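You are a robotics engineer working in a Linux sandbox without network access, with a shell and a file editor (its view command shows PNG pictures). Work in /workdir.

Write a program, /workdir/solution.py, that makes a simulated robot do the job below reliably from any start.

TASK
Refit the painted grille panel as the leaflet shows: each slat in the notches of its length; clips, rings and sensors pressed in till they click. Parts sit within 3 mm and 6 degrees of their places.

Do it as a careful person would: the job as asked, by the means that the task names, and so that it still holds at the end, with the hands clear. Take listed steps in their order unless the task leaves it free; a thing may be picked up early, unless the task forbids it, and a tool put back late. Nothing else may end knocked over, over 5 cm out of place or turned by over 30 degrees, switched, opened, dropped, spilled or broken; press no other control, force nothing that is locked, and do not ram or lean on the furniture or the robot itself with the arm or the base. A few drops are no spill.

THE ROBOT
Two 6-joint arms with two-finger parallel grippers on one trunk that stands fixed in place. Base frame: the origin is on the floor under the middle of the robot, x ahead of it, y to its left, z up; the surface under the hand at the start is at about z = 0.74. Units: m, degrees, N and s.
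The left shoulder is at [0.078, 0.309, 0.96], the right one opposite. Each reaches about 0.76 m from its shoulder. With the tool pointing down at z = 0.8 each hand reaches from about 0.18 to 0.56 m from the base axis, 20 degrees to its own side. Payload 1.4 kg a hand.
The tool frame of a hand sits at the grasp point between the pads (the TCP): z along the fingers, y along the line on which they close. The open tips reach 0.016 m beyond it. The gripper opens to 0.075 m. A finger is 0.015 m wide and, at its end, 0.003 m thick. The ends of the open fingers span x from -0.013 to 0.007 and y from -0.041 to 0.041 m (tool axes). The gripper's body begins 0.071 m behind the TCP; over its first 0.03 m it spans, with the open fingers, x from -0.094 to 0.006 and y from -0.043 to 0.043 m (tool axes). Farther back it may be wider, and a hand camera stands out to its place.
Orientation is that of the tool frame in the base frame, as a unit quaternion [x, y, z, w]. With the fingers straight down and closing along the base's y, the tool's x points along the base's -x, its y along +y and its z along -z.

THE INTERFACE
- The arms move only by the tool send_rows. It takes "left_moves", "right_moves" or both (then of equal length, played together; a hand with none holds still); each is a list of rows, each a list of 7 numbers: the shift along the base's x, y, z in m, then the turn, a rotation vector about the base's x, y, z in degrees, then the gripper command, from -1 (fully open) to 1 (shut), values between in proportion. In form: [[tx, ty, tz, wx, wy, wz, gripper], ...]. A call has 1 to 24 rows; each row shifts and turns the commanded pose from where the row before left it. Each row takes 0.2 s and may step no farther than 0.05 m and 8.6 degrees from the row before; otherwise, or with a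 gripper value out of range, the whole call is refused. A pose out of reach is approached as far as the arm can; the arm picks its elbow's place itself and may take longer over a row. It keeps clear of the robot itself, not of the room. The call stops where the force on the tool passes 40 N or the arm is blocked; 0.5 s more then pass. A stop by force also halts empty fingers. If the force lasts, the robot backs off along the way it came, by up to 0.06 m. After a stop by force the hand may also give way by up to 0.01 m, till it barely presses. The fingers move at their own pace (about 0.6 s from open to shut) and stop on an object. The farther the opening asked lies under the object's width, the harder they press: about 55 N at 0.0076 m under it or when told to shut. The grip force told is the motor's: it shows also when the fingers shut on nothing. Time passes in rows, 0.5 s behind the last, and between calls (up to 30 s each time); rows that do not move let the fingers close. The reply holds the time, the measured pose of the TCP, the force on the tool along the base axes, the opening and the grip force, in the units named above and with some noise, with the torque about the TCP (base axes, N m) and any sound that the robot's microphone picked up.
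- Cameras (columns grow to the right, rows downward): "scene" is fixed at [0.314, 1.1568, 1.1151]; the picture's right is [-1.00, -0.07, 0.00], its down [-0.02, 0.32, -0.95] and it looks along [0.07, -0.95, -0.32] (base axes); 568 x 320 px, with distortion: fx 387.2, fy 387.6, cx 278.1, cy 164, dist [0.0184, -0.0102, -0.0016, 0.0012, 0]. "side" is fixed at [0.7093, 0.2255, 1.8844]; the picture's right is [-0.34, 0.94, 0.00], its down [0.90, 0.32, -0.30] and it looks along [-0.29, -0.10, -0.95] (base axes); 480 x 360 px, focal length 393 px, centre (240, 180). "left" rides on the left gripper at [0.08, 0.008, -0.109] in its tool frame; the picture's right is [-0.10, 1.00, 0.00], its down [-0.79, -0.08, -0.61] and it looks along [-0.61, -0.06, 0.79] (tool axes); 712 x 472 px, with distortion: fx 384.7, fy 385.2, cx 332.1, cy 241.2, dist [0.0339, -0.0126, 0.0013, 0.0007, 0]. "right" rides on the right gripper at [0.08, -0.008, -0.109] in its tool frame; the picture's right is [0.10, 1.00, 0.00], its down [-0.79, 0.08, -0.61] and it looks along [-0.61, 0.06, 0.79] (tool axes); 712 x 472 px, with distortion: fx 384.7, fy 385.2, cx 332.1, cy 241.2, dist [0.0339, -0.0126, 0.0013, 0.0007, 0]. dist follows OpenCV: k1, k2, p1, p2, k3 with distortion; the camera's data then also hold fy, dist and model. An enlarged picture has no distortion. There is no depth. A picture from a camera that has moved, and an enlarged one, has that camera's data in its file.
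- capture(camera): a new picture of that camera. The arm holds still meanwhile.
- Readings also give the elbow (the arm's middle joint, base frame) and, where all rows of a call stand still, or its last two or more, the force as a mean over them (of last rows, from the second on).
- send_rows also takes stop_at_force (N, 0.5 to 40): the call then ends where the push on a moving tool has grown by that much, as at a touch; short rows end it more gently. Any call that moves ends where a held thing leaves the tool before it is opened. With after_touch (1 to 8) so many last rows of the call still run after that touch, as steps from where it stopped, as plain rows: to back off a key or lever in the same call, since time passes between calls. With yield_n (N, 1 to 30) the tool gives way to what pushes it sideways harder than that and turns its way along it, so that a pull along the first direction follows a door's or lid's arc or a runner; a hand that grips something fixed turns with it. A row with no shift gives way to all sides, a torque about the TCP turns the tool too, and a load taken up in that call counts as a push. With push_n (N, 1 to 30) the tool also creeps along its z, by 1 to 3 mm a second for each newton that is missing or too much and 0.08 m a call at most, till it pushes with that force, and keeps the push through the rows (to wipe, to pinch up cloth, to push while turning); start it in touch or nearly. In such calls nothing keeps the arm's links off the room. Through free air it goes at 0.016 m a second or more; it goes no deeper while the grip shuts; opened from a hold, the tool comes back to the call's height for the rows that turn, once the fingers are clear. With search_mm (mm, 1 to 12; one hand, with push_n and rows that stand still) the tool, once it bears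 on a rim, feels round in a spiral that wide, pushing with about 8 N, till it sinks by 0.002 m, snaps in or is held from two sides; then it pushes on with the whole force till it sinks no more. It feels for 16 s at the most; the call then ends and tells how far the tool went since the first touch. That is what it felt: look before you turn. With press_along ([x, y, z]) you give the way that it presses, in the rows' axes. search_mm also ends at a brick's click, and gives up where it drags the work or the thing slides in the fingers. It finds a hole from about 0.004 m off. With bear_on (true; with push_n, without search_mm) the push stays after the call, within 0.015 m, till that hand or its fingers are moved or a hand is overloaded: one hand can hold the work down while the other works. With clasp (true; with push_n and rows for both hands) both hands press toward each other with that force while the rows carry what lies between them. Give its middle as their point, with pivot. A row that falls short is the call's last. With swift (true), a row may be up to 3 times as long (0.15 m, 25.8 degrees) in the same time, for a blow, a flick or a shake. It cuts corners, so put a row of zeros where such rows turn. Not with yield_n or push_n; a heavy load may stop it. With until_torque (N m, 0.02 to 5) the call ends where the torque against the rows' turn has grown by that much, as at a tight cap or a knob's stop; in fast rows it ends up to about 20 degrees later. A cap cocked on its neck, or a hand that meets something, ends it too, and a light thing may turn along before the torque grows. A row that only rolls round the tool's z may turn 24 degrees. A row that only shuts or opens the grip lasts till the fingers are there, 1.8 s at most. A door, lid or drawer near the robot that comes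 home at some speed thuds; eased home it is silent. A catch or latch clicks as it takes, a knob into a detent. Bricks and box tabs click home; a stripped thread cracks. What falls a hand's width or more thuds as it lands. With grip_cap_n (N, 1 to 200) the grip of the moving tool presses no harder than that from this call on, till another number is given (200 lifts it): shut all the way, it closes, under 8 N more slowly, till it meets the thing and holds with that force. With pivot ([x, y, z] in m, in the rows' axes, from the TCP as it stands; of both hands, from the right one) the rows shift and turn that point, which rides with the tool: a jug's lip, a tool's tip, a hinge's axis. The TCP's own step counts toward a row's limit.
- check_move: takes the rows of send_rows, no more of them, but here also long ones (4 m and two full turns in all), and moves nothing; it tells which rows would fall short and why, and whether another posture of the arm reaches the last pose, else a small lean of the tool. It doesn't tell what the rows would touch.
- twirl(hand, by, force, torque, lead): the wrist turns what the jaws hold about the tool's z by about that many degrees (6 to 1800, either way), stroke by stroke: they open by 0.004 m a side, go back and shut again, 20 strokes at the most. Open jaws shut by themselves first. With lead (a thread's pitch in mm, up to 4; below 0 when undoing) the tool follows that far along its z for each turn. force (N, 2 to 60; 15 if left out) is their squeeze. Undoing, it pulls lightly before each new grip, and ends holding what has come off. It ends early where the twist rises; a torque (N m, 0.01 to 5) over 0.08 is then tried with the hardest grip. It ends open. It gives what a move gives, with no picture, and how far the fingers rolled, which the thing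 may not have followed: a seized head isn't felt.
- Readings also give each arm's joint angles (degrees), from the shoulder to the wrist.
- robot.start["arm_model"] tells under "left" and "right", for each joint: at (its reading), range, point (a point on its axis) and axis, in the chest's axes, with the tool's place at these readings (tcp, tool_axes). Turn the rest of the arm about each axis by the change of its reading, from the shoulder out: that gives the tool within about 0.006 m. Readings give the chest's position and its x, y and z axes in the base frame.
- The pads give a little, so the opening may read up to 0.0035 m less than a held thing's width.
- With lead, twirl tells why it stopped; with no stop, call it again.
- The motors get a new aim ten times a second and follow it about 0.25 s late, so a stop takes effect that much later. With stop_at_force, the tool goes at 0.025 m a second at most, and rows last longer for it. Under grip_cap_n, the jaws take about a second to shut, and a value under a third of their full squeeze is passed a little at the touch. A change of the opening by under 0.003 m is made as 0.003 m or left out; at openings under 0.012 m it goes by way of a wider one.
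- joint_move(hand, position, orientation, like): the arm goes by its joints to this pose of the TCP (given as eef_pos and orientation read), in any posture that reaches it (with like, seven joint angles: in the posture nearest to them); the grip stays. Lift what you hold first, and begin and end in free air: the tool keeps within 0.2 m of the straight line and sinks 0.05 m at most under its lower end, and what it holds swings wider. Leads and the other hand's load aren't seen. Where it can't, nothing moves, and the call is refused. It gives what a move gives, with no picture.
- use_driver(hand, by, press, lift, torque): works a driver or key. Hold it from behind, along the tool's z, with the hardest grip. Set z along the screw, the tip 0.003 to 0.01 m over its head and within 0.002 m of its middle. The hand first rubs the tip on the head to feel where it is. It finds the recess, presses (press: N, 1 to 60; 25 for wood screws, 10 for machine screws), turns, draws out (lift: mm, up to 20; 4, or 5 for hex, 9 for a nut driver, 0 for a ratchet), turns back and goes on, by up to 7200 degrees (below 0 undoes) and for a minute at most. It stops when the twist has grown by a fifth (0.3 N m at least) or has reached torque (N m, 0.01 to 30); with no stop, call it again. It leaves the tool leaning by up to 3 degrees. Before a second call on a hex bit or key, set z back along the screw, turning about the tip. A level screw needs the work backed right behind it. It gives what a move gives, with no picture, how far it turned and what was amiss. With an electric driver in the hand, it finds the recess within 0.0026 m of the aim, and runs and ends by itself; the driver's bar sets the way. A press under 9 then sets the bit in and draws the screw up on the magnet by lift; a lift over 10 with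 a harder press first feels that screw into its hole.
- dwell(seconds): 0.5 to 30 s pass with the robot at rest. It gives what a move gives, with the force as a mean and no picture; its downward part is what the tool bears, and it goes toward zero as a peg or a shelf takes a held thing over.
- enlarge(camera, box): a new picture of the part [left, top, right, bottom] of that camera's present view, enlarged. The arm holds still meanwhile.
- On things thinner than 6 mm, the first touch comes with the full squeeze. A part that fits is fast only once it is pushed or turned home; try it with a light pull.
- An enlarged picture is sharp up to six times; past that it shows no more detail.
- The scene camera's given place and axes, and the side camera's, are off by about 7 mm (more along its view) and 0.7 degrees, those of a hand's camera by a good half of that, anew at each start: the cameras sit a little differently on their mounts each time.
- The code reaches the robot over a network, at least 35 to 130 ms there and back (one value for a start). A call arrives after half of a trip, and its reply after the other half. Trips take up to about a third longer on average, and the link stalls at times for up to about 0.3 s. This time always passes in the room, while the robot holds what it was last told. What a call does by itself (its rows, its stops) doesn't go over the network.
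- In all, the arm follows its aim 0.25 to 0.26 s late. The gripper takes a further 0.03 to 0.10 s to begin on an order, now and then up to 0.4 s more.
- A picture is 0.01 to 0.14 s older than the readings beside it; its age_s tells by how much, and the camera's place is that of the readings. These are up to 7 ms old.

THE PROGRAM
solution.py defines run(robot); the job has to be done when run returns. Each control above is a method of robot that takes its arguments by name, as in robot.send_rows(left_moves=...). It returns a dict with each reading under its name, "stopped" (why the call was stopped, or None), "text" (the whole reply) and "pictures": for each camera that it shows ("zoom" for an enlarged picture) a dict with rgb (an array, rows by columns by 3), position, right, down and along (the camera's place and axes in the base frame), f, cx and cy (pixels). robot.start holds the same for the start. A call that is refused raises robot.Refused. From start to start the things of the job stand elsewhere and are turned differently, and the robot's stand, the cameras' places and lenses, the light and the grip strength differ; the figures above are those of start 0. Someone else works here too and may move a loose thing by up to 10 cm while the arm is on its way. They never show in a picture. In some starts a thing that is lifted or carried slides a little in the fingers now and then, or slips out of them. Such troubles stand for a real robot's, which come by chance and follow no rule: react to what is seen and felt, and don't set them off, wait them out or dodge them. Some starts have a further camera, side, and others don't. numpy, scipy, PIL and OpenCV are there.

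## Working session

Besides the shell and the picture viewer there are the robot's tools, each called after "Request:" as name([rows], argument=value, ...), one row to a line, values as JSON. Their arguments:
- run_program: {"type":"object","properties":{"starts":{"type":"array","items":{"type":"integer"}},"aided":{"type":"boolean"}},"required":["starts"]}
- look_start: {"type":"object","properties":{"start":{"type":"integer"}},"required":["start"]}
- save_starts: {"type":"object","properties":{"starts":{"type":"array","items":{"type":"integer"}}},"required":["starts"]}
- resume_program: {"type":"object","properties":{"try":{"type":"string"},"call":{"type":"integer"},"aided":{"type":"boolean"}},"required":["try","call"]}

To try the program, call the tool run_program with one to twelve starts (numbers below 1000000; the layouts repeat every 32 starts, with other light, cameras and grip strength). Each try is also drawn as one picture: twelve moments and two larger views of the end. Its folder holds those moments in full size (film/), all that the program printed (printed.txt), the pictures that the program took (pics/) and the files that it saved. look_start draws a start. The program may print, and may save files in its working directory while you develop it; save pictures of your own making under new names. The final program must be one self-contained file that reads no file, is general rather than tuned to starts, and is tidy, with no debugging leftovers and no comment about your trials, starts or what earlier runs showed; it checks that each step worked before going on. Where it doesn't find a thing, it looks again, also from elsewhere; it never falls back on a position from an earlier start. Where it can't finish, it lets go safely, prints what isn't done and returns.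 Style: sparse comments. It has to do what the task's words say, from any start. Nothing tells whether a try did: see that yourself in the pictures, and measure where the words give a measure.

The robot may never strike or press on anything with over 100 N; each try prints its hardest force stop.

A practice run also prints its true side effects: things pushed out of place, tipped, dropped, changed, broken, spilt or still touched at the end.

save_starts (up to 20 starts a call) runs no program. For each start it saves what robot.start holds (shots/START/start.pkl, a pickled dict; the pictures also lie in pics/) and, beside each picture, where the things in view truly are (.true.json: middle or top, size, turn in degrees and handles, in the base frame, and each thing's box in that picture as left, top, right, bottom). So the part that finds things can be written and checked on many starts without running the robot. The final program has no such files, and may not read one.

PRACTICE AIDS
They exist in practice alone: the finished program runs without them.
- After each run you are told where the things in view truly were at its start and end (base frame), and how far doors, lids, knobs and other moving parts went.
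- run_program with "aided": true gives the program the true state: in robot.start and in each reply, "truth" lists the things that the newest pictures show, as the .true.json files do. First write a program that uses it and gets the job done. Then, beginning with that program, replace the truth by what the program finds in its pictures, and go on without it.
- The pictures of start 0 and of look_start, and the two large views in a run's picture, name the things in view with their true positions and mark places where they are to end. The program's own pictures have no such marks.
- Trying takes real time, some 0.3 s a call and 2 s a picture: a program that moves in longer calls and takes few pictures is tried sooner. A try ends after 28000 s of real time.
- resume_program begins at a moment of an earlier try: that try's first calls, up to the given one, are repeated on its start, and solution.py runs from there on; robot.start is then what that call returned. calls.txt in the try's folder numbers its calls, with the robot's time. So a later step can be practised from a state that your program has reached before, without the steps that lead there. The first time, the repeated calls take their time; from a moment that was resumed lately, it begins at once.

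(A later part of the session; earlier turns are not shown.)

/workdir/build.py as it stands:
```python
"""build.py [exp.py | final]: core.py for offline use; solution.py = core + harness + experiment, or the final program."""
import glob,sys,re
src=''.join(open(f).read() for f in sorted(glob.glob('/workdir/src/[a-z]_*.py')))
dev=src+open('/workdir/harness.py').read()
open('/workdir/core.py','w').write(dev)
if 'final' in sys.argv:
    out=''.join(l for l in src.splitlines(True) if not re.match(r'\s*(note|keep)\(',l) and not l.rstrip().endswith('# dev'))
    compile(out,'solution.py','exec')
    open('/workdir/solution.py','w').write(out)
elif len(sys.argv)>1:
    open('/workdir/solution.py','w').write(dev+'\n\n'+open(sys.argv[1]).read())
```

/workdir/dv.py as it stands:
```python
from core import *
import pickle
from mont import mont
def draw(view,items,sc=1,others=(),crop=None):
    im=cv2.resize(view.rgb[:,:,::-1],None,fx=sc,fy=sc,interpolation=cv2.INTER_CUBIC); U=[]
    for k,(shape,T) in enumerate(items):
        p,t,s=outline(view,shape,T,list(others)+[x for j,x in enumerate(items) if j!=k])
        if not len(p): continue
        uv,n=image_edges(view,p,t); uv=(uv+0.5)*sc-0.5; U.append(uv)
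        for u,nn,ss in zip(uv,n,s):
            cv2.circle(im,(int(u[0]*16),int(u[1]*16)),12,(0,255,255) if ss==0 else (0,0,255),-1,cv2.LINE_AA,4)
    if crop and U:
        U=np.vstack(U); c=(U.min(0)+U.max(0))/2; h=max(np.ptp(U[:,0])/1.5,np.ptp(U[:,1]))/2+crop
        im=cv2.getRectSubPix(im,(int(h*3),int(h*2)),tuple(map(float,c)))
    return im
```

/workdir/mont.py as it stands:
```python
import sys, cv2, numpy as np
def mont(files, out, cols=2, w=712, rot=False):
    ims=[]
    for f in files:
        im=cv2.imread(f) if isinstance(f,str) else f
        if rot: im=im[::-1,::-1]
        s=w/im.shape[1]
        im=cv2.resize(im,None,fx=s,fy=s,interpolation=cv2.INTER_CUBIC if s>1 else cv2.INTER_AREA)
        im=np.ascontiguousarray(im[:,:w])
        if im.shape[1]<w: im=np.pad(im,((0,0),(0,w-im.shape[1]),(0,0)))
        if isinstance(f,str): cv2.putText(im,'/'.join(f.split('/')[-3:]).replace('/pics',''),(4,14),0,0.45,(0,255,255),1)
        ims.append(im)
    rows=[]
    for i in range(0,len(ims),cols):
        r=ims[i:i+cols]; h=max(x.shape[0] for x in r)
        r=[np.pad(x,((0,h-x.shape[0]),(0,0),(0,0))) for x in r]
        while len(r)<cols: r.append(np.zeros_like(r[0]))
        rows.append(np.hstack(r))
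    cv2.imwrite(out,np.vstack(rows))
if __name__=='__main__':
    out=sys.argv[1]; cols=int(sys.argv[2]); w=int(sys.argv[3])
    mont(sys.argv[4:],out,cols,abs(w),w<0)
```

```bash
cd /workdir && cat src/h_grasp.py src/i_hands.py
```

```text
# ---------------------------------------------------------------- choosing how to hold a part

TIP_CORNERS = np.array([(6.3, 0, 16), (-7.3, 0, 16)]) * MM
PADS = np.array([-0.5, 0, 12]) * MM
DETOUR = 9.0


@functools.lru_cache(None)
def grips(kind):
    """Ways to hold a part: the tool's poses in its frame, and what each costs. The steepest only suit a part that lies."""
    tilts = np.r_[np.arange(-54, 61, 3), -90, -72, 72, 90, 108, 120, 129, 135, 141] if kind.round else np.arange(-36, 55, 6)
    tilt, slide = grid(tilts * DEG, kind.slides).T
    G = tool_turn(0.0, tilt)
    across = -0.5 + 5.3 * np.sin(np.clip(1.8 * tilt, -np.pi / 2, np.pi / 2))
    G[:, 0, 3] = -slide - (G[:, 0, 0] * across + G[:, 0, 2] * 16) * MM
    G[:, 2, 3] = kind.floor - apply(G, TIP_CORNERS)[..., 2].min(1)
    steep = np.abs(tilt) > 65 * DEG
    G[steep, :3, 3] = (kind.floor + 4 * MM) * UP - G[steep, :3, :3] @ PADS
    return G, ((np.abs(tilt) - steep * np.pi / 2) / (40 * DEG)) ** 2 + np.abs(slide - kind.slides[0]) / (40 * MM) + 2.5 * (tilt < -25 * DEG)


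def stances(kind, T, G, leans=(0,), twists=(0,)):
    """Tool poses that hold a part at T in each way G: from all its like sides, leaning and twisted by these degrees."""
    if kind.round and np.abs(T[..., 2, 2]).min() > 0.9:
        sides, leans, twists = np.arange(36) * 10, (0,), (0,)
    else:
        sides = (0, 180)
        T = T @ spin(np.arctan2(T[..., 2, 1], T[..., 2, 0])) if kind.round else T
    side, lean, twist = grid(sides, leans, twists).T * DEG
    poses = T[..., None, None, :, :] @ spin(side) @ G[:, None]
    if lean.any() or twist.any():
        pads = shift(*np.moveaxis(apply(poses, PADS), -1, 0))
        level = pads @ spin(np.arctan2(poses[..., 1, 1], poses[..., 0, 1]))
        poses = level @ spin(twist) @ turn(1, lean) @ inv(level) @ poses
    return poses, np.abs(lean) / (5 * DEG) + np.minimum(np.abs(twist), 45 * DEG) / (6 * DEG)


def berth(arm, poses, opening, relief):
    """What it costs to have the hand at these poses; infinite where it can't be."""
    flat, points = poses.reshape(-1, 4, 4), hand_points(opening, arm.mount[:3, 3])
    cost = strain(arm, flat)
    for level, price in ((0, np.inf), (1, 4.0), (2, 1.0), (3, 0.2)):
        open_ = np.isfinite(cost)
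        cost[open_] += np.where(relief.depth(flat[open_], points, level) > -0.8 * MM, price, 0)
    open_ = np.isfinite(cost)
    cost[open_] += 0.3 * strain(arm, shift(0, 0, 35 * MM) @ flat[open_])
    return cost.reshape(poses.shape[:-2])


def best_of(cost, *others):
    """The least cost along the last axis, and what goes with it."""
    k = tuple(np.indices(cost.shape[:-1])) + (cost.argmin(-1),)
    return cost[k], *(other[k] for other in others)


def takings(arm, kind, T, G, relief, loose=True):
    """For a part at T and each way G: the cost, pose and opening at which the arm takes it best."""
    options = []
    awry = np.r_[15, 30, 45, 70, 90] if kind.round else np.r_[15, 30, 45]
    for margin, leans, twists in ((6, span(32, 8), (0,)), (13, span(24, 12), np.r_[awry, -awry])) if loose else ((6, (0,), (0,)),):
        opening = min(kind.width + 2 * margin * MM, OPEN)
        poses, cost = stances(kind, T, G, leans, twists)
        tips = hand_points(opening, np.zeros(3))
        foot = apply(T, kind.shape.hull)[..., 2].min(-1)[..., None, None]
        rise = np.maximum(foot + 2.4 * MM - apply(poses, tips[tips[:, 2] > 15 * MM, :3])[..., 2].min(-1), 0)
        poses[..., 2, 3] += rise
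        cost = cost + np.where(rise > 5 * MM, np.inf, rise / (2 * MM)) + berth(arm, poses, opening, relief) + (margin > 6)
        options.append((cost, poses, np.full(cost.shape, opening)))
    return best_of(*(np.concatenate(column, T.ndim - 1) for column in zip(*options)))


def puttings(arm, kind, T, G, relief, dips=(0,)):
    """For each way G that a part is held: the cost and pose at which the arm puts it at T best, dipped by such degrees."""
    poses, cost = stances(kind, T, G, span(6, 2))
    poses = np.concatenate([poses @ shift(*PADS) @ turn(1, dip * DEG) @ shift(*-PADS) for dip in dips], -3)
    cost = np.concatenate([4 * cost + abs(dip) for dip in dips])
    return best_of(cost + berth(arm, poses, kind.width + 4 * MM, relief), poses)


def pushings(arm, part, relief):
    """The cost and pose at which the arm's fingertips bear best on a part's top, and their opening."""
    opening = 45 * MM if part.kind is RING else 0.0
    tilt = np.arange(-15, 36, 5) * DEG
    G = tool_turn(0.0, tilt)
    G[:, 0, 3] = -(G[:, 0, 0] * (-0.5 + np.clip(tilt / (2 * DEG), -5, 5)) + G[:, 0, 2] * 16) * MM
    G[:, 2, 3] = part.shape.hull[:, 2].max() - apply(G, TIP_CORNERS)[..., 2].min(1)
    poses = stances(part.kind, part.T, G)[0]
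    cost = berth(arm, poses, opening, relief) + (tilt[:, None] / (15 * DEG)) ** 2
    return *best_of(cost.ravel(), poses.reshape(-1, 4, 4)), opening


def squared(kind, hold):
    """A part's pose in the tool frame once the pads have centred it and turned it square to them."""
    if kind.round:
        R = turn_onto(hold[:3, 2], hold[:3, 2] * (1, 0, 1))
    else:
        R = turn_onto(hold[:3, 1], hold[:3, 1] * (0, 1, 0))
    hold = shift(*PADS) @ pose(R) @ shift(*-PADS) @ hold
    return shift(0, -hold[1, 3], 0) @ hold


# ---------------------------------------------------------------- taking and putting parts

def way_out(tool):
    return unit(UP - tool[:3, 1] * tool[2, 1])


class Hands(Bench):
    def others(self, part):
        return self.fixtures() + self.placed(part)

    def identify(self, part):
        """Tells a slat's length from a view that shows both of its ends."""
        views = []
        for _ in range(3):
            ends = apply(part.T, grid((-0.15, 0.15), (-0.02, 0.02), [0.01]))
            views.append(self.view_of(ends, 0.27, unlike=views))
            seen = sorted((fit_resting(views[-1], kind, part.T, self.others(part), 10 * MM) for kind in SLATS), key=lambda seen: -seen.score)
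            note("identify", [(s.kind.name, round(s.score, 2), round(s.sight, 2)) for s in seen])
            keep("ident%d" % _REC.n, (pack(views[-1]), seen[0].kind.name, seen[0].T))
            if seen[0].score < 0.4:
                raise Gone(part, "isn't where it was")
            part.kind, part.T = seen[0].kind, raised(seen[0].T, part.T[2, 3] - seen[0].T[2, 3])
            if seen[0].sight > 0.97 and seen[0].score > 1.12 * seen[1].score:
                return
        raise Trouble("a slat's length can't be told")

    def spot(self, arm, part):
        """Measures a resting part from close by. Away from the panel, its apparent size mends the hand's height."""
        view = self.look(arm)
        seen = fit_resting(view, part.kind, part.T, self.others(part), 12 * MM, (0.3 if view.located or part.kind in SLATS else 2) * MM)
        rise = seen.middle[2] - part.middle[2]
        note("spot", part.kind.name, round(seen.score, 2), getattr(seen, "dev", ""), "moved", ((seen.middle - part.middle) / MM).round(1), view.located)
        keep("spot%d" % _REC.n, (pack(view), part.kind.name, seen.T))
        if seen.score < 0.35:
            raise Gone(part, "isn't where it was")
        part.T, part.score = raised(seen.T, -rise), max(seen.score, part.score)
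        arm.error[2] -= rise

    def approach(self, arm, part, prices):
        """Brings the open hand over a part. prices: what each grip will cost afterwards. Returns the pose to grip at."""
        G, own = grips(part.kind)
        for look in range(4):
            cost, poses, openings = takings(arm, part.kind, part.T, G, self.relief())
            cost = cost + own + prices + bool(look) * np.linalg.norm(gap(arm.tool, poses)[:, 3:], axis=1) / (5 * DEG)
            if not np.isfinite(cost.min()):
                break
            goal, arm.opening = poses[cost.argmin()], openings[cost.argmin()]
            top = max(apply(part.T, part.shape.hull)[:, 2].max() + 14 * MM, TALLEST + 3 * MM)
            hover = shift(*way_out(goal) * (top - apply(goal, TIP_CORNERS)[:, 2].min())) @ goal
            miss = gap(arm.tool, hover)
            note("take", arm.side, part.kind.name, "cost", round(cost.min(), 1), "tilt", attitude(goal), "miss", (miss / UNITS).round(1))
            if look and norm(miss[:3]) < 14 * MM and norm(miss[3:]) < 12 * DEG:
                arm.settle(hover, 1.2 * MM, tries=2)
                return goal
            self.travel(arm, hover)
            self.spot(arm, part)
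        raise Trouble(f"a {part.kind.name} can't be reached")

    def take(self, arm, part, prices):
        goal = self.approach(arm, part, prices)
        hover, opening = arm.tool, arm.opening
        if arm.move(goal, pace=10 * MM) or gap(goal, arm.tool)[2] > 6 * MM:
            arm.move(hover)
            raise Gone(part, "is in the fingers' way")
        arm.settle(goal, 1.0 * MM, tries=2)
        note("at part", (gap(arm.tool, goal) / UNITS).round(1))
        arm.grip(0)
        note("gripped", round(arm.width / MM, 1))
        if not -4.5 * MM < arm.width - part.kind.width < 2 * MM:
            arm.grip(opening)
            arm.move(hover)
            raise Gone(part, "wasn't gripped")
        hold = squared(part.kind, inv(arm.tool) @ part.T)
        arm.load, arm.hold, arm.origin = part, hold @ spin(np.pi * (hold[0, 0] > 0)), arm.tool
        arm.move(raised(arm.tool, 25 * MM), pace=10 * MM)
        self.check_hold(arm, first=True)

    def check_hold(self, arm, first=False):
        """Measures how the part lies in the hand, and where the hand is."""
        view, part = self.look(arm), arm.load
        tool = view.T @ inv(arm.mount)
        axes = np.kron(np.eye(2), tool[:3, :3])
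        pads, start = apply(tool, PADS), tool @ arm.hold
        if part.kind.round:
            sigma = (1.5 * MM, 0.5 * MM, 1.2 * MM, 0.7 * DEG, 2 * DEG, 0.7 * DEG)
        else:
            sigma = (1.0 * MM, 0.4 * MM, 0.3 * MM, 0.4 * DEG, 0.2 * DEG, 0.5 * DEG)
        near = axes * sigma * (1 if first else 0.5)
        fit = refine([view], part.shape, start, near @ near.T, pads, self.others(part))
        wide = axes * (4 * MM, 0.6 * MM, 3 * MM, 1 * DEG, (8 if part.kind.round else 4) * DEG, 1 * DEG)
        slid = pin_down(view, part.shape, start, wide @ wide.T, pads, self.others(part), 0.9)
        note("hold", [(round(f.score, 2), f.count, (gap(shift(*PADS), inv(tool) @ f.T @ inv(arm.hold) @ shift(*PADS)) / UNITS).round(1)) for f in (fit, slid)], "width", round(arm.width / MM, 1))
        keep("hold%d" % _REC.n, (pack(view), part.kind.name, fit.T, slid.T, start))
        if fit.score < 0.6 and slid.score > fit.score + 0.2:
            note("SLID")
            fit = slid
        part.T, arm.hold = fit.T, inv(tool) @ fit.T
        tell(self, part)  # dev

    def present(self, arm, place, posed):
        """Brings the held part to posed(its pose at place), and returns that pose at place."""
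        part, target = arm.load, None
        relief = self.relief(part)
        for look in range(4):
            if target is None or np.isinf(berth(arm, raised(target, 3.5 * MM)[None] @ inv(arm.hold), part.kind.width + 4 * MM, relief)[0]):
                cost, poses = puttings(arm, part.kind, raised(place, 2.5 * MM), inv(arm.hold)[None], relief, span(9, 3) if part.kind.round else (0,))
                note("put", round(cost[0], 1), attitude(poses[0]))
                if np.isinf(cost[0]):
                    raise Trouble(f"a {part.kind.name} can't be put in place with this hold")
                target = raised(poses[0] @ arm.hold, -2.5 * MM)
                target = shift(*place[:3, 3] - target[:3, 3]) @ target
            goal = posed(target) @ inv(arm.hold)
            miss = gap(arm.tool, goal)
            note("present", "miss", (miss / UNITS).round(1))
            if look and norm(miss[:3]) < 6 * MM and norm(miss[3:]) < 3 * DEG:
                break
            if look and norm(miss[:3]) < 20 * MM and norm(miss[3:]) < 15 * DEG:
                arm.move(goal)
            else:
                self.travel(arm, goal)
            self.check_hold(arm)
        return target

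    def lay_in(self, arm, seat):
        """A long part goes in with the end under the camera first, and is then swung till the other end drops."""
        kind = arm.load.kind
        end = shift(-kind.shape.hull[:, 0].max() + (6 if kind in SLATS else 12.25) * MM)
        short = 3 if kind in SLATS else 0
        entry = kind.entry / MM

        def posed(target, height=entry + 6, pitch=2.5, along=short, aside=0.0, swing=0.0):
            return target @ end @ shift(along * MM, aside * MM, height * MM) @ spin(swing * DEG) @ turn(1, -pitch * DEG) @ inv(end)

        def play(stances):
            arm.trace([posed(target, *stance) @ inv(arm.hold) for stance in stances])
            now = inv(target @ end) @ arm.load.T @ end
            note("  laid", (gap(np.eye(4), now) / UNITS).round(1), "pads", round(gap(target @ inv(arm.hold), arm.tool)[2] / MM, 1), arm.force)
            tell(self, arm.load)  # dev

        target = self.present(arm, seat, posed)
        arm.move(posed(target, entry + 4) @ inv(arm.hold))
        arm.settle(posed(target, entry + 2) @ inv(arm.hold), 0.7 * MM, tries=3)
        turns = np.arange(16) * np.pi / 3
        ring = np.linspace(0.6, 2.4, 16) * [np.sin(turns) * (kind is TRIM), np.cos(turns)]
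        first = [(entry + 2,), (entry - 1,), (entry - 3,)] + [(entry - 4 - k / 6, 2.5, short + a, b) for k, (a, b) in enumerate(ring.T)] + [(entry - 7,)]
        play(first)
        back = -2.5 if kind in SLATS else 0
        swings = np.linspace(0.4, 1.4, 16) * np.cos(turns) * (1 if kind in SLATS else 1.6)
        second = [first[-1], (entry - 7, 2.5, back), (-1, 1.2, back), (-2, 0, back)] + [(-3, -0.7, back, 0, swing) for swing in swings] + [(-3, -0.3, 0), (-4, 0, 0)]
        play(second)
        height = gap(target @ inv(arm.hold), arm.tool)[2]
        arm.trace([posed(target, *second[-1]) @ inv(arm.hold), raised(arm.tool, -1 * MM)])
        return target, height

    def press_in(self, arm, seat):
        kind = arm.load.kind
        target = self.present(arm, seat, lambda target: raised(target, kind.entry + 7 * MM))
        goal = target @ inv(arm.hold)
        arm.move(raised(goal, kind.entry + 4 * MM))
        arm.settle(raised(goal, kind.entry + 2 * MM), 0.7 * MM, tries=3)
        note("  over", (gap(goal, arm.tool) / UNITS).round(1))
        arm.clicked = False
        arm.press(8, search_mm=4)
        note("  pressed", (gap(goal, arm.tool) / UNITS).round(1), arm.clicked)
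        tell(self, arm.load)  # dev
        return target, gap(goal, arm.tool)[2]

    def push_home(self, part):
        """Presses on a part that stands in its seat. Returns whether it clicked."""
        relief = self.relief(part)
        options = [(*pushings(arm, part, relief), arm) for arm in self.arms]
        cost, goal, opening, arm = min(options, key=lambda option: option[0] + (option[3].side in self.parked))
        note("push", arm.side, round(cost, 1), attitude(goal))
        arm.opening = opening
        self.travel(arm, raised(goal, 20 * MM))
        self.sits(part, self.look(arm))
        arm.move(raised(goal, 8 * MM))
        arm.settle(raised(goal, 6 * MM), 0.8 * MM, tries=2)
        arm.clicked = False
        arm.press(27)
        note("  pushed", (gap(goal, arm.tool) / UNITS).round(1), arm.clicked)
        tell(self, part)  # dev
        arm.move(raised(goal, 20 * MM), pace=10 * MM)
        self.sits(part, self.look(arm))
        return arm.clicked

    def put_back(self, arm):
        """Lays the held part down where it was taken."""
        part = arm.load
        self.travel(arm, raised(arm.origin, 30 * MM))
        sunk = TABLE - apply(arm.origin @ arm.hold, part.shape.hull)[:, 2].min()
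        arm.move(raised(arm.origin, max(sunk, 0) + 4 * MM), pace=8 * MM)
        arm.move(raised(arm.origin, max(sunk, 0)), pace=2 * MM)
        self.let_go(arm)

    def let_go(self, arm):
        part, arm.load = arm.load, None
        arm.grip(part.kind.width + 6 * MM)
        top = apply(part.T, part.shape.hull)[:, 2].max() + 14 * MM
        arm.move(shift(*way_out(arm.tool) * (top - apply(arm.tool, TIP_CORNERS)[:, 2].min())) @ arm.tool, pace=10 * MM)

    def lay_down(self, arm, place):
        part = arm.load
        target = self.present(arm, place, lambda target: raised(target, 20 * MM))
        target = raised(target, TABLE - apply(target, part.shape.hull)[:, 2].min())
        arm.move(raised(target, 3 * MM) @ inv(arm.hold), pace=8 * MM)
        arm.move(raised(target, -1 * MM) @ inv(arm.hold), pace=2 * MM)
        note("  laid down", (gap(target, part.T) / UNITS).round(1), arm.force)
        self.let_go(arm)
        part.T = shift(*(target[:2, 3] - place[:2, 3])) @ place

    def sits(self, part, view):
        fit = refine([view], part.shape, part.T, (0.5 * MM, 0.5 * MM, 3 * MM, 2 * DEG, 2 * DEG, 0.3 * DEG), None, self.others(part), ((7, 3), (5, 2), (3, 1), (3, 0.6)))
        like, sight = likeness(view, part.shape, fit.T, self.others(part))
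        off = np.linalg.norm(apply(fit.T, part.shape.hull) - apply(part.T, part.shape.hull), axis=1).max()
        note("SITS", part.kind.name, round(fit.score, 2), fit.count, round(like, 2), round(sight, 2), "off", round(off / MM, 1), (gap(part.T, fit.T) / UNITS).round(1), view.located)
        keep("seat%d" % _REC.n, (pack(view), part.kind.name, fit.T))
        tell(self, part)  # dev
        return fit.score * like > 0.4 and off < 3 * MM
```

```bash
cd /workdir && cat src/j_job.py; cat ed.py lg.sh sh.py
```

```text
# ---------------------------------------------------------------- the job

class Job(Hands):
    def loose(self, family):
        return [part for part in self.parts if part.kind in family and part.seat is None]

    def open_seats(self, kind):
        taken = [part.seat for part in self.parts if part.kind is kind]
        return [k for k in range(len(kind.seats)) if k not in taken]

    def choose(self, parts):
        """The part to fit next: its cost, the part, the number of its seat, the arm and the price of each grip."""
        kind, relief = parts[0].kind, self.relief()
        G, own = grips(kind)
        seats = self.open_seats(kind)
        puts = np.array([[puttings(arm, kind, kind.seats[k], G, relief)[0] for k in seats] for arm in self.arms])
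        takes = np.array([[takings(arm, kind, part.T, G, relief)[0] + own for part in parts] for arm in self.arms])
        costs = (takes[:, :, None] + puts[:, None]).min(3)
        pairs = list(zip(*linear_sum_assignment(np.minimum(costs.min(0), DETOUR + 1))))
        i, j = min(pairs, key=lambda pair: costs[:, pair[0], pair[1]].min() - 5 * parts[pair[0]].score)
        k = costs[:, i, j].argmin()
        note("costs", costs.min(0).round(1).tolist(), i, j, k)
        return costs[k, i, j], parts[i], seats[j], self.arms[k], puts[k, j]

    def free_places(self, part, rest):
        """Poses on the table, among the parts' first places, with room for the part and the fingers."""
        kind, relief = part.kind, self.relief(part)
        points = grid(span(0.4, 0.02), span(0.6, 0.02))
        points = points[(points @ self.table[:, :2].T + self.table[:, 2]).max(1) < 0]
        room = cv2.distanceTransform((relief.maps[0] == 0).astype(np.uint8), cv2.DIST_L2, 3)
        room = room[tuple(((points - relief.LOW) / MM).astype(int).T)] * MM
        points = thinned(points[room > min(0.07, 0.8 * room.max())], 14)
        yaws = [0.0] if len(yaws_of(kind, rest)) == 1 else np.arange(0, 360 if kind.round else 180, 30) * DEG
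        places = np.array([shift(x, y, TABLE) @ spin(yaw) @ kind.rests[rest] for x, y in points for yaw in yaws])
        outline = np.c_[kind.shape.points, np.zeros(len(kind.shape.points))]
        return places[relief.depth(places, outline, 3) < 2 * MM]

    def staging(self, part, seat, holds):
        """Where to lay a part down so that it can go on to its seat. holds: for each arm, its grips and their costs."""
        kind, relief = part.kind, self.relief(part)
        G, own = grips(kind)
        places = self.free_places(part, 0)
        onward = np.min([(takings(arm, kind, places, G, relief, loose=False)[0] + own + puttings(arm, kind, kind.seats[seat], G, relief)[0]).min(1)
                         for arm in self.arms], 0)
        best = np.argsort(onward)[:40]
        options = []
        for arm, (ways, costs) in holds.items():
            prices = np.full((len(best), len(ways)), np.inf)
            able = np.isfinite(costs)
            if able.any():
                prices[:, able] = puttings(arm, kind, places[best], ways[able], relief)[0]
            totals = (prices + costs).min(1) + 1.5 * onward[best]
            k = totals.argmin()
            options.append((totals[k], arm, places[best[k]], prices[k]))
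            note("staging", arm.side, len(places), round(totals[k], 1), round(onward[best[k]], 1), (places[best[k]][:2, 3] / MM).round())
        return min(options, key=lambda option: option[0])

    def fit_one(self, family):
        parts = self.loose(family)
        if family is SLATS:
            parts = [max(parts, key=lambda part: part.score)]
            self.identify(parts[0])
            if not self.open_seats(parts[0].kind):
                raise Trouble("two slats seem alike")
        cost, part, seat, arm, prices = self.choose(parts)
        kind = part.kind
        if cost > DETOUR:
            G, own = grips(kind)
            holds = {arm: (G, takings(arm, kind, part.T, G, self.relief())[0] + own) for arm in self.arms}
            detour, other, place, tolls = self.staging(part, seat, holds)
            if detour < cost:
                self.take(other, part, tolls)
                return self.lay_down(other, place)
        self.take(arm, part, prices)
        try:
            for _ in range(3):
                target, height = self.press_in(arm, kind.seats[seat]) if kind.round else self.lay_in(arm, kind.seats[seat])
                note("HEIGHT", kind.name, round(height / MM, 1))
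                if height < (6 if kind.clicks else 4) * MM:
                    break
                arm.move(raised(arm.tool, kind.entry + 8 * MM), pace=8 * MM)
            else:
                raise Trouble(f"a {kind.name} won't go in")
        except Gone:
            raise
        except Trouble as trouble:
            note("put back:", trouble)
            self.put_back(arm)
            raise Gone(part, "was put back")
        part.T, part.seat = kind.seats[seat], seat
        self.let_go(arm)
        if kind.clicks:
            return self.push_home(part)
        view = self.look(arm) if kind.round else self.view_of(apply(part.T, part.shape.hull * 1.1), 0.25, [arm])
        self.sits(part, view)

    def search(self, families, around):
        targets = np.r_[around[:2], TABLE] + grid((-0.1, 0.1), (-0.1, 0.1), [0])
        views = []
        for _ in range(2):
            views.append(self.view_of(targets, 0.33, unlike=views))
        evidence = Evidence(views, around[:2] - 0.18, around[:2] + 0.18, TABLE, self.fixtures())
        self.take_stock(find_parts(views, evidence, families, self.fixtures()))
        keep("search%d" % _REC.n, [pack(v) for v in views])

    def fit_family(self, family):
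        wanted = sum(len(kind.seats) for kind in family)
        for _ in range(3 * wanted + 4):
            if sum(part.kind in family and part.seat is not None for part in self.parts) == wanted:
                return
            if not self.loose(family):
                raise Trouble("a part is missing")
            try:
                self.fit_one(family)
            except Gone as gone:
                note("GONE", gone, (gone.part.middle / MM).round())
                tell(self, gone.part)  # dev
                self.parts.remove(gone.part)
                self.search([family], gone.part.middle)
            save_state(self)  # dev
def sub(f,a,b,n=1):
    f='/workdir/'+f
    s=open(f).read(); assert a in s,(f,a); open(f,'w').write(s.replace(a,b) if n==0 else s.replace(a,b,n))
def func(f,name,new):
    """Replace a function or method by name."""
    import re
    f='/workdir/'+f
    s=open(f).read(); m=re.search(r'^( *)def '+name+r'\(',s,re.M); assert m,(f,name)
    ind=len(m[1]); e=re.search(r'\n+(?= {0,%d}[^ \n])'%ind,s[m.end():])
    end=m.end()+e.start() if e else len(s.rstrip('\n'))
    open(f,'w').write(s[:m.start()]+new.strip('\n')+s[end:])
#!/bin/bash
# lg.sh run from to [pattern to drop]
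awk -v a=$2 -v b=$3 '{ if (match($0,/^\[[0-9]+/)) n=substr($0,2,RLENGTH-1)+0; if (n>=a && n<=b) print }' runs/$1/log.txt | grep -v -E "${4:-travel|locate|paint}" | sed -E 's/np.float64//g; s/array//g; s/ +/ /g; s/\[ /[/g; s/ \]/]/g; s/\. /.0 /g' | cut -c1-${W:-200}
# sh.py run out cols sc names... : overlays of kept fits
from dv import *
import sys
K={k.name:k for k in KINDS}
run,out,cols,w=sys.argv[1],sys.argv[2],int(sys.argv[3]),int(sys.argv[4]); ims=[]
for n in sys.argv[5:]:
    n,*opt=n.split(':'); opt=''.join(opt)
    p,name,T=pickle.load(open(f'runs/{run}/{n}.pkl','rb'))[:3]; v=unpack(p)
    items=[(K[name].shape,T)]+([(PANEL,np.eye(4))] if 'p' in opt else [])
    if 'n' in opt: im=v.rgb[:,:,::-1].copy()
    else: im=draw(v,items,3 if 'c' in opt else 2,others=[] if 'p' in opt else [(PANEL,np.eye(4))],crop=60 if 'c' in opt else None)
    if 'g' in opt: im=(255*(im/255.)**0.6).astype(np.uint8)
    im=np.ascontiguousarray(im); cv2.putText(im,n,(4,int(im.shape[1]/30)),0,im.shape[1]/900,(0,255,0),2); ims.append(im)
mont(ims,out,cols,w)
```

```bash
cd /workdir && cat dv.py && ls runs/ && grep -h "spot" runs/013_start*/log.txt | sed -E 's/np.float64//g' | awk '{print}' | cut -c1-140 | head -150
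```

```text
from core import *
import pickle
from mont import mont
def draw(view,items,sc=1,others=(),crop=None):
    im=cv2.resize(view.rgb[:,:,::-1],None,fx=sc,fy=sc,interpolation=cv2.INTER_CUBIC); U=[]
    for k,(shape,T) in enumerate(items):
        p,t,s=outline(view,shape,T,list(others)+[x for j,x in enumerate(items) if j!=k])
        if not len(p): continue
        uv,n=image_edges(view,p,t); uv=(uv+0.5)*sc-0.5; U.append(uv)
        for u,nn,ss in zip(uv,n,s):
            cv2.circle(im,(int(u[0]*16),int(u[1]*16)),12,(0,255,255) if ss==0 else (0,0,255),-1,cv2.LINE_AA,4)
    if crop and U:
        U=np.vstack(U); c=(U.min(0)+U.max(0))/2; h=max(np.ptp(U[:,0])/1.5,np.ptp(U[:,1]))/2+crop
        im=cv2.getRectSubPix(im,(int(h*3),int(h*2)),tuple(map(float,c)))
    return im
002_start0
004_start0
005_start0
006_start0
006_start1
006_start7
007_start0
008_start0
009_start1
010_start0
010_start1
010_start2
010_start3
010_start4
010_start5
010_start6
010_start7
011_start0
011_start1
012_start0
012_start1
013_start0
013_start1
013_start2
013_start3
[56 116s] spot long slat 0.6 (0.69, 0.88, 122) moved [-3.  -6.2 -0. ] True
[72 142s] spot longest slat 0.6 (0.6, 1.0, 93) moved [0.8 0.  0. ] True
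[94 179s] spot long slat 0.59 (0.73, 0.81, 119) moved [-0.7  0.1 -0. ] True
[116 213s] spot short slat 0.66 (0.77, 0.86, 131) moved [-1.5 -1.3 -0. ] False
[137 250s] spot shortest slat 0.74 (0.74, 1.0, 149) moved [-0.6 -0.7 -0.1] True
[155 279s] spot side trim 0.85 (0.85, 1.0, 136) moved [ 3.1  2.1 -0.1] True
[172 310s] spot side trim 0.83 (0.83, 1.0, 136) moved [ 1.1 -0.4 -0.3] True
[194 346s] spot side trim 0.81 (0.81, 1.0, 115) moved [ 3.3  0.3 -0.3] True
[215 383s] spot push clip 0.0  moved [0. 0. 0.] False
[221 396s] spot push clip 0.92 (0.92, 1.0, 68) moved [-0.2 -0.5 -2.5] False
[251 449s] spot push clip 0.91 (0.91, 1.0, 72) moved [6.6 2.3 1.8] False
[253 452s] spot push clip 0.94 (0.94, 1.0, 68) moved [-0.6  1.8  2.3] False
[280 511s] spot push clip 0.76 (0.76, 1.0, 50) moved [-5.1  3.4 -0.2] True
[282 516s] spot push clip 0.74 (0.83, 0.89, 66) moved [10.  -1.3 -0.9] False
[284 520s] spot push clip 0.68 (0.68, 1.0, 53) moved [-10.1   0.8   0. ] True
[286 525s] spot push clip 0.66 (0.85, 0.77, 66) moved [10.1 -1.5 -0.9] False
[58 114s] spot short slat 0.66 (0.8, 0.82, 72) moved [ 1.3 -0.9 -0. ] True
[80 152s] spot long slat 0.54 (0.71, 0.76, 90) moved [ 1.9  0.8 -0.1] False
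[104 188s] spot longest slat 0.56 (0.61, 0.92, 77) moved [-0.  -1.6 -0.1] True
[139 259s] spot shortest slat 0.71 (0.71, 1.0, 93) moved [-0.9 -2.8  0. ] True
[220 438s] spot side trim 0.18 (0.18, 1.0, 105) moved [12.1 -0.6  0. ] True
[226 450s] spot side trim 0.8 (0.8, 1.0, 136) moved [ 0.  -0.2 -0.3] True
[247 485s] spot side trim 0.8 (0.8, 1.0, 126) moved [ 3.   3.4 -1.2] False
[267 521s] spot push clip 0.84 (0.84, 1.0, 68) moved [-1.9 -2.   2. ] False
[290 560s] spot push clip 0.88 (0.88, 1.0, 65) moved [-0.   1.9 -0.1] True
[303 578s] spot push clip 0.82 (0.82, 1.0, 70) moved [ 0.2 -1.   2.7] False
[338 648s] spot push clip 0.9 (0.9, 1.0, 53) moved [-0.1 -1.7 -2.3] False
[355 675s] spot push clip 0.81 (0.82, 0.99, 71) moved [3.2 5.9 2.7] False
[389 742s] spot push clip 0.23 (0.31, 0.73, 56) moved [-5.7  2.2 -0.2] False
[396 759s] spot push clip 0.13 (0.29, 0.45, 56) moved [-5.5  1.8 -0.2] False
[403 777s] spot push clip 0.33 (0.49, 0.67, 69) moved [ 1.1 -5.8 -1. ] False
    self.spot(arm, part)
  File "solution.py", line 1653, in spot
[56 109s] spot short slat 0.46 (0.63, 0.73, 93) moved [ 2.7 -0.  -0. ] True
[78 142s] spot longest slat 0.65 (0.72, 0.91, 93) moved [-0.5  0.3 -0. ] True
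[101 174s] spot shortest slat 0.57 (0.65, 0.88, 113) moved [-0.4  0.  -0. ] True
[124 212s] spot long slat 0.45 (0.74, 0.61, 116) moved [-1.4 -1.2  0. ] False
[147 248s] spot side trim 0.86 (0.86, 1.0, 138) moved [ 0.8  0.8 -1.8] False
[167 283s] spot side trim 0.7 (0.7, 1.0, 95) moved [-0.4 -1.1 -1.7] False
[189 315s] spot push clip 0.85 (0.85, 1.0, 46) moved [ 1.3  0.7 -0.8] False
[217 373s] spot push clip 0.66 (0.9, 0.73, 70) moved [1.2 0.5 0.2] True
[235 399s] spot push clip 0.37 (0.87, 0.43, 71) moved [0.3 0.9 1.6] False
[260 430s] spot push clip 0.68 (0.68, 1.0, 70) moved [-1.1  0.4  0. ] True
[274 448s] spot push clip 0.82 (0.92, 0.88, 68) moved [-3.4 -0.9  2.3] False
[300 498s] spot push clip 0.85 (0.85, 1.0, 53) moved [-1.1 -0.7 -0.3] True
[316 524s] spot push clip 0.09 (0.67, 0.14, 68) moved [-4.2  0.7  0.2] True
[322 535s] spot push clip 0.04 (0.76, 0.05, 65) moved [-0.4  0.9  0.1] True
[329 552s] spot push clip 0.07 (0.64, 0.11, 70) moved [-0.5  1.6  0.2] True
[336 570s] spot push clip 0.09 (0.71, 0.13, 71) moved [-0.5  1.   0.1] True
[343 587s] spot push clip 0.13 (0.69, 0.19, 68) moved [-0.5  0.8  0.1] True
[350 604s] spot push clip 0.12 (0.68, 0.17, 69) moved [-0.3  0.8  0.2] True
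[357 622s] spot push clip 0.17 (0.69, 0.24, 69) moved [-0.5  1.5  0.2] True
[364 639s] spot push clip 0.15 (0.68, 0.22, 70) moved [-0.2  1.6  0.1] True
[371 656s] spot push clip 0.14 (0.73, 0.19, 68) moved [-0.5  1.   0.1] True
[378 673s] spot push clip 0.1 (0.67, 0.15, 68) moved [-0.4  1.5  0.1] True
[384 688s] spot fog light 0.76 (0.76, 1.0, 121) moved [ 2.3 -0.9 -0.4] False
[402 711s] spot fog light 0.67 (0.67, 1.0, 122) moved [ 1.   1.3 -1.1] False
[418 747s] spot fog light ring 0.79 (0.79, 1.0, 166) moved [ 1.1 -0.7 -0. ] False
[448 803s] spot fog light ring 0.7 (0.7, 1.0, 145) moved [-0.4 -1.4 -1.1] False
[477 864s] spot parking sensor 0.16 (0.8, 0.2, 68) moved [ 0.1 -0.5 -2.8] False
[483 874s] spot parking sensor 0.86 (0.86, 1.0, 95) moved [ 0.7 -3.7 -0.8] False
[507 904s] spot parking sensor 0.83 (0.85, 0.98, 103) moved [ 1.3 -0.7 -0.1] False
[58 116s] spot short slat 0.43 (0.69, 0.62, 77) moved [-0.3 -3.5 -0.1] True
[81 150s] spot long slat 0.5 (0.66, 0.75, 70) moved [ 0.9 -1.6 -0.1] True
[112 199s] spot longest slat 0.77 (0.78, 1.0, 79) moved [ 1.4 -0.8 -0.1] False
[142 252s] spot shortest slat 0.64 (0.81, 0.79, 143) moved [-2.2  0.6 -0.1] True
[165 294s] spot side trim 0.83 (0.83, 1.0, 126) moved [ 2.5 -0.6 -3.1] False
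[185 329s] spot side trim 0.88 (0.88, 1.0, 102) moved [-0.7 -4.6 -2. ] False
[205 362s] spot push clip 0.9 (0.9, 1.0, 70) moved [0.1 4.  3. ] False
[231 398s] spot push clip 0.78 (0.78, 1.0, 72) moved [-2.4  0.3  1.9] False
[233 401s] spot push clip 0.87 (0.87, 1.0, 69) moved [0.5 0.4 2.8] False
[279 503s] spot push clip 0.83 (0.83, 1.0, 51) moved [ 4.9 16.1 -1. ] False
[281 507s] spot push clip 0.92 (0.92, 1.0, 74) moved [ -2.8 -10.5   0.9] False
[283 511s] spot push clip 0.87 (0.87, 1.0, 50) moved [-0.5 -1.6 -1.8] False
[311 572s] spot push clip 0.68 (0.68, 1.0, 52) moved [-0.3 -2.4 -0.1] True
[327 598s] spot push clip 0.86 (0.86, 1.0, 70) moved [ 1.8 -4.2  2.4] False
[357 658s] spot push clip 0.83 (0.9, 0.92, 71) moved [1.3 1.2 1.4] False
[372 683s] spot push clip 0.84 (0.9, 0.93, 72) moved [ 1.1 -0.1  2.5] False
[397 718s] spot fog light 0.73 (0.73, 1.0, 119) moved [-0.9  0.7 -0.9] False
[415 754s] spot fog light 0.71 (0.71, 1.0, 120) moved [ 1.6  1.2 -0.3] False
[436 801s] spot fog light ring 0.63 (0.74, 0.86, 166) moved [-1.  -2.2 -0. ] False
[467 864s] spot fog light ring 0.29 (0.64, 0.46, 148) moved [ 1.6 -2.  -1.6] False
[473 870s] spot fog light ring 0.3 (0.6, 0.5, 147) moved [ 1.  -0.1 -1.3] False
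[479 876s] spot fog light ring 0.49 (0.65, 0.75, 147) moved [ 1.2  1.3 -1.4] False
[504 913s] spot parking sensor 0.91 (0.91, 1.0, 83) moved [ 0.4 -1.2 -2. ] False
[527 953s] spot parking sensor 0.93 (0.93, 1.0, 79) moved [ 0.1 -1.3 -1.2] False
```

```bash
cd /workdir && python3 build.py && python3 sh.py 013_start2 tmp/a.png 3 520 spot316:n spot316:c spot235:n spot477:n spot124:n spot56:n && python3 sh.py 013_start3 tmp/b.png 3 520 spot467:n spot467:c spot58:n
```

```text
(no output)
```

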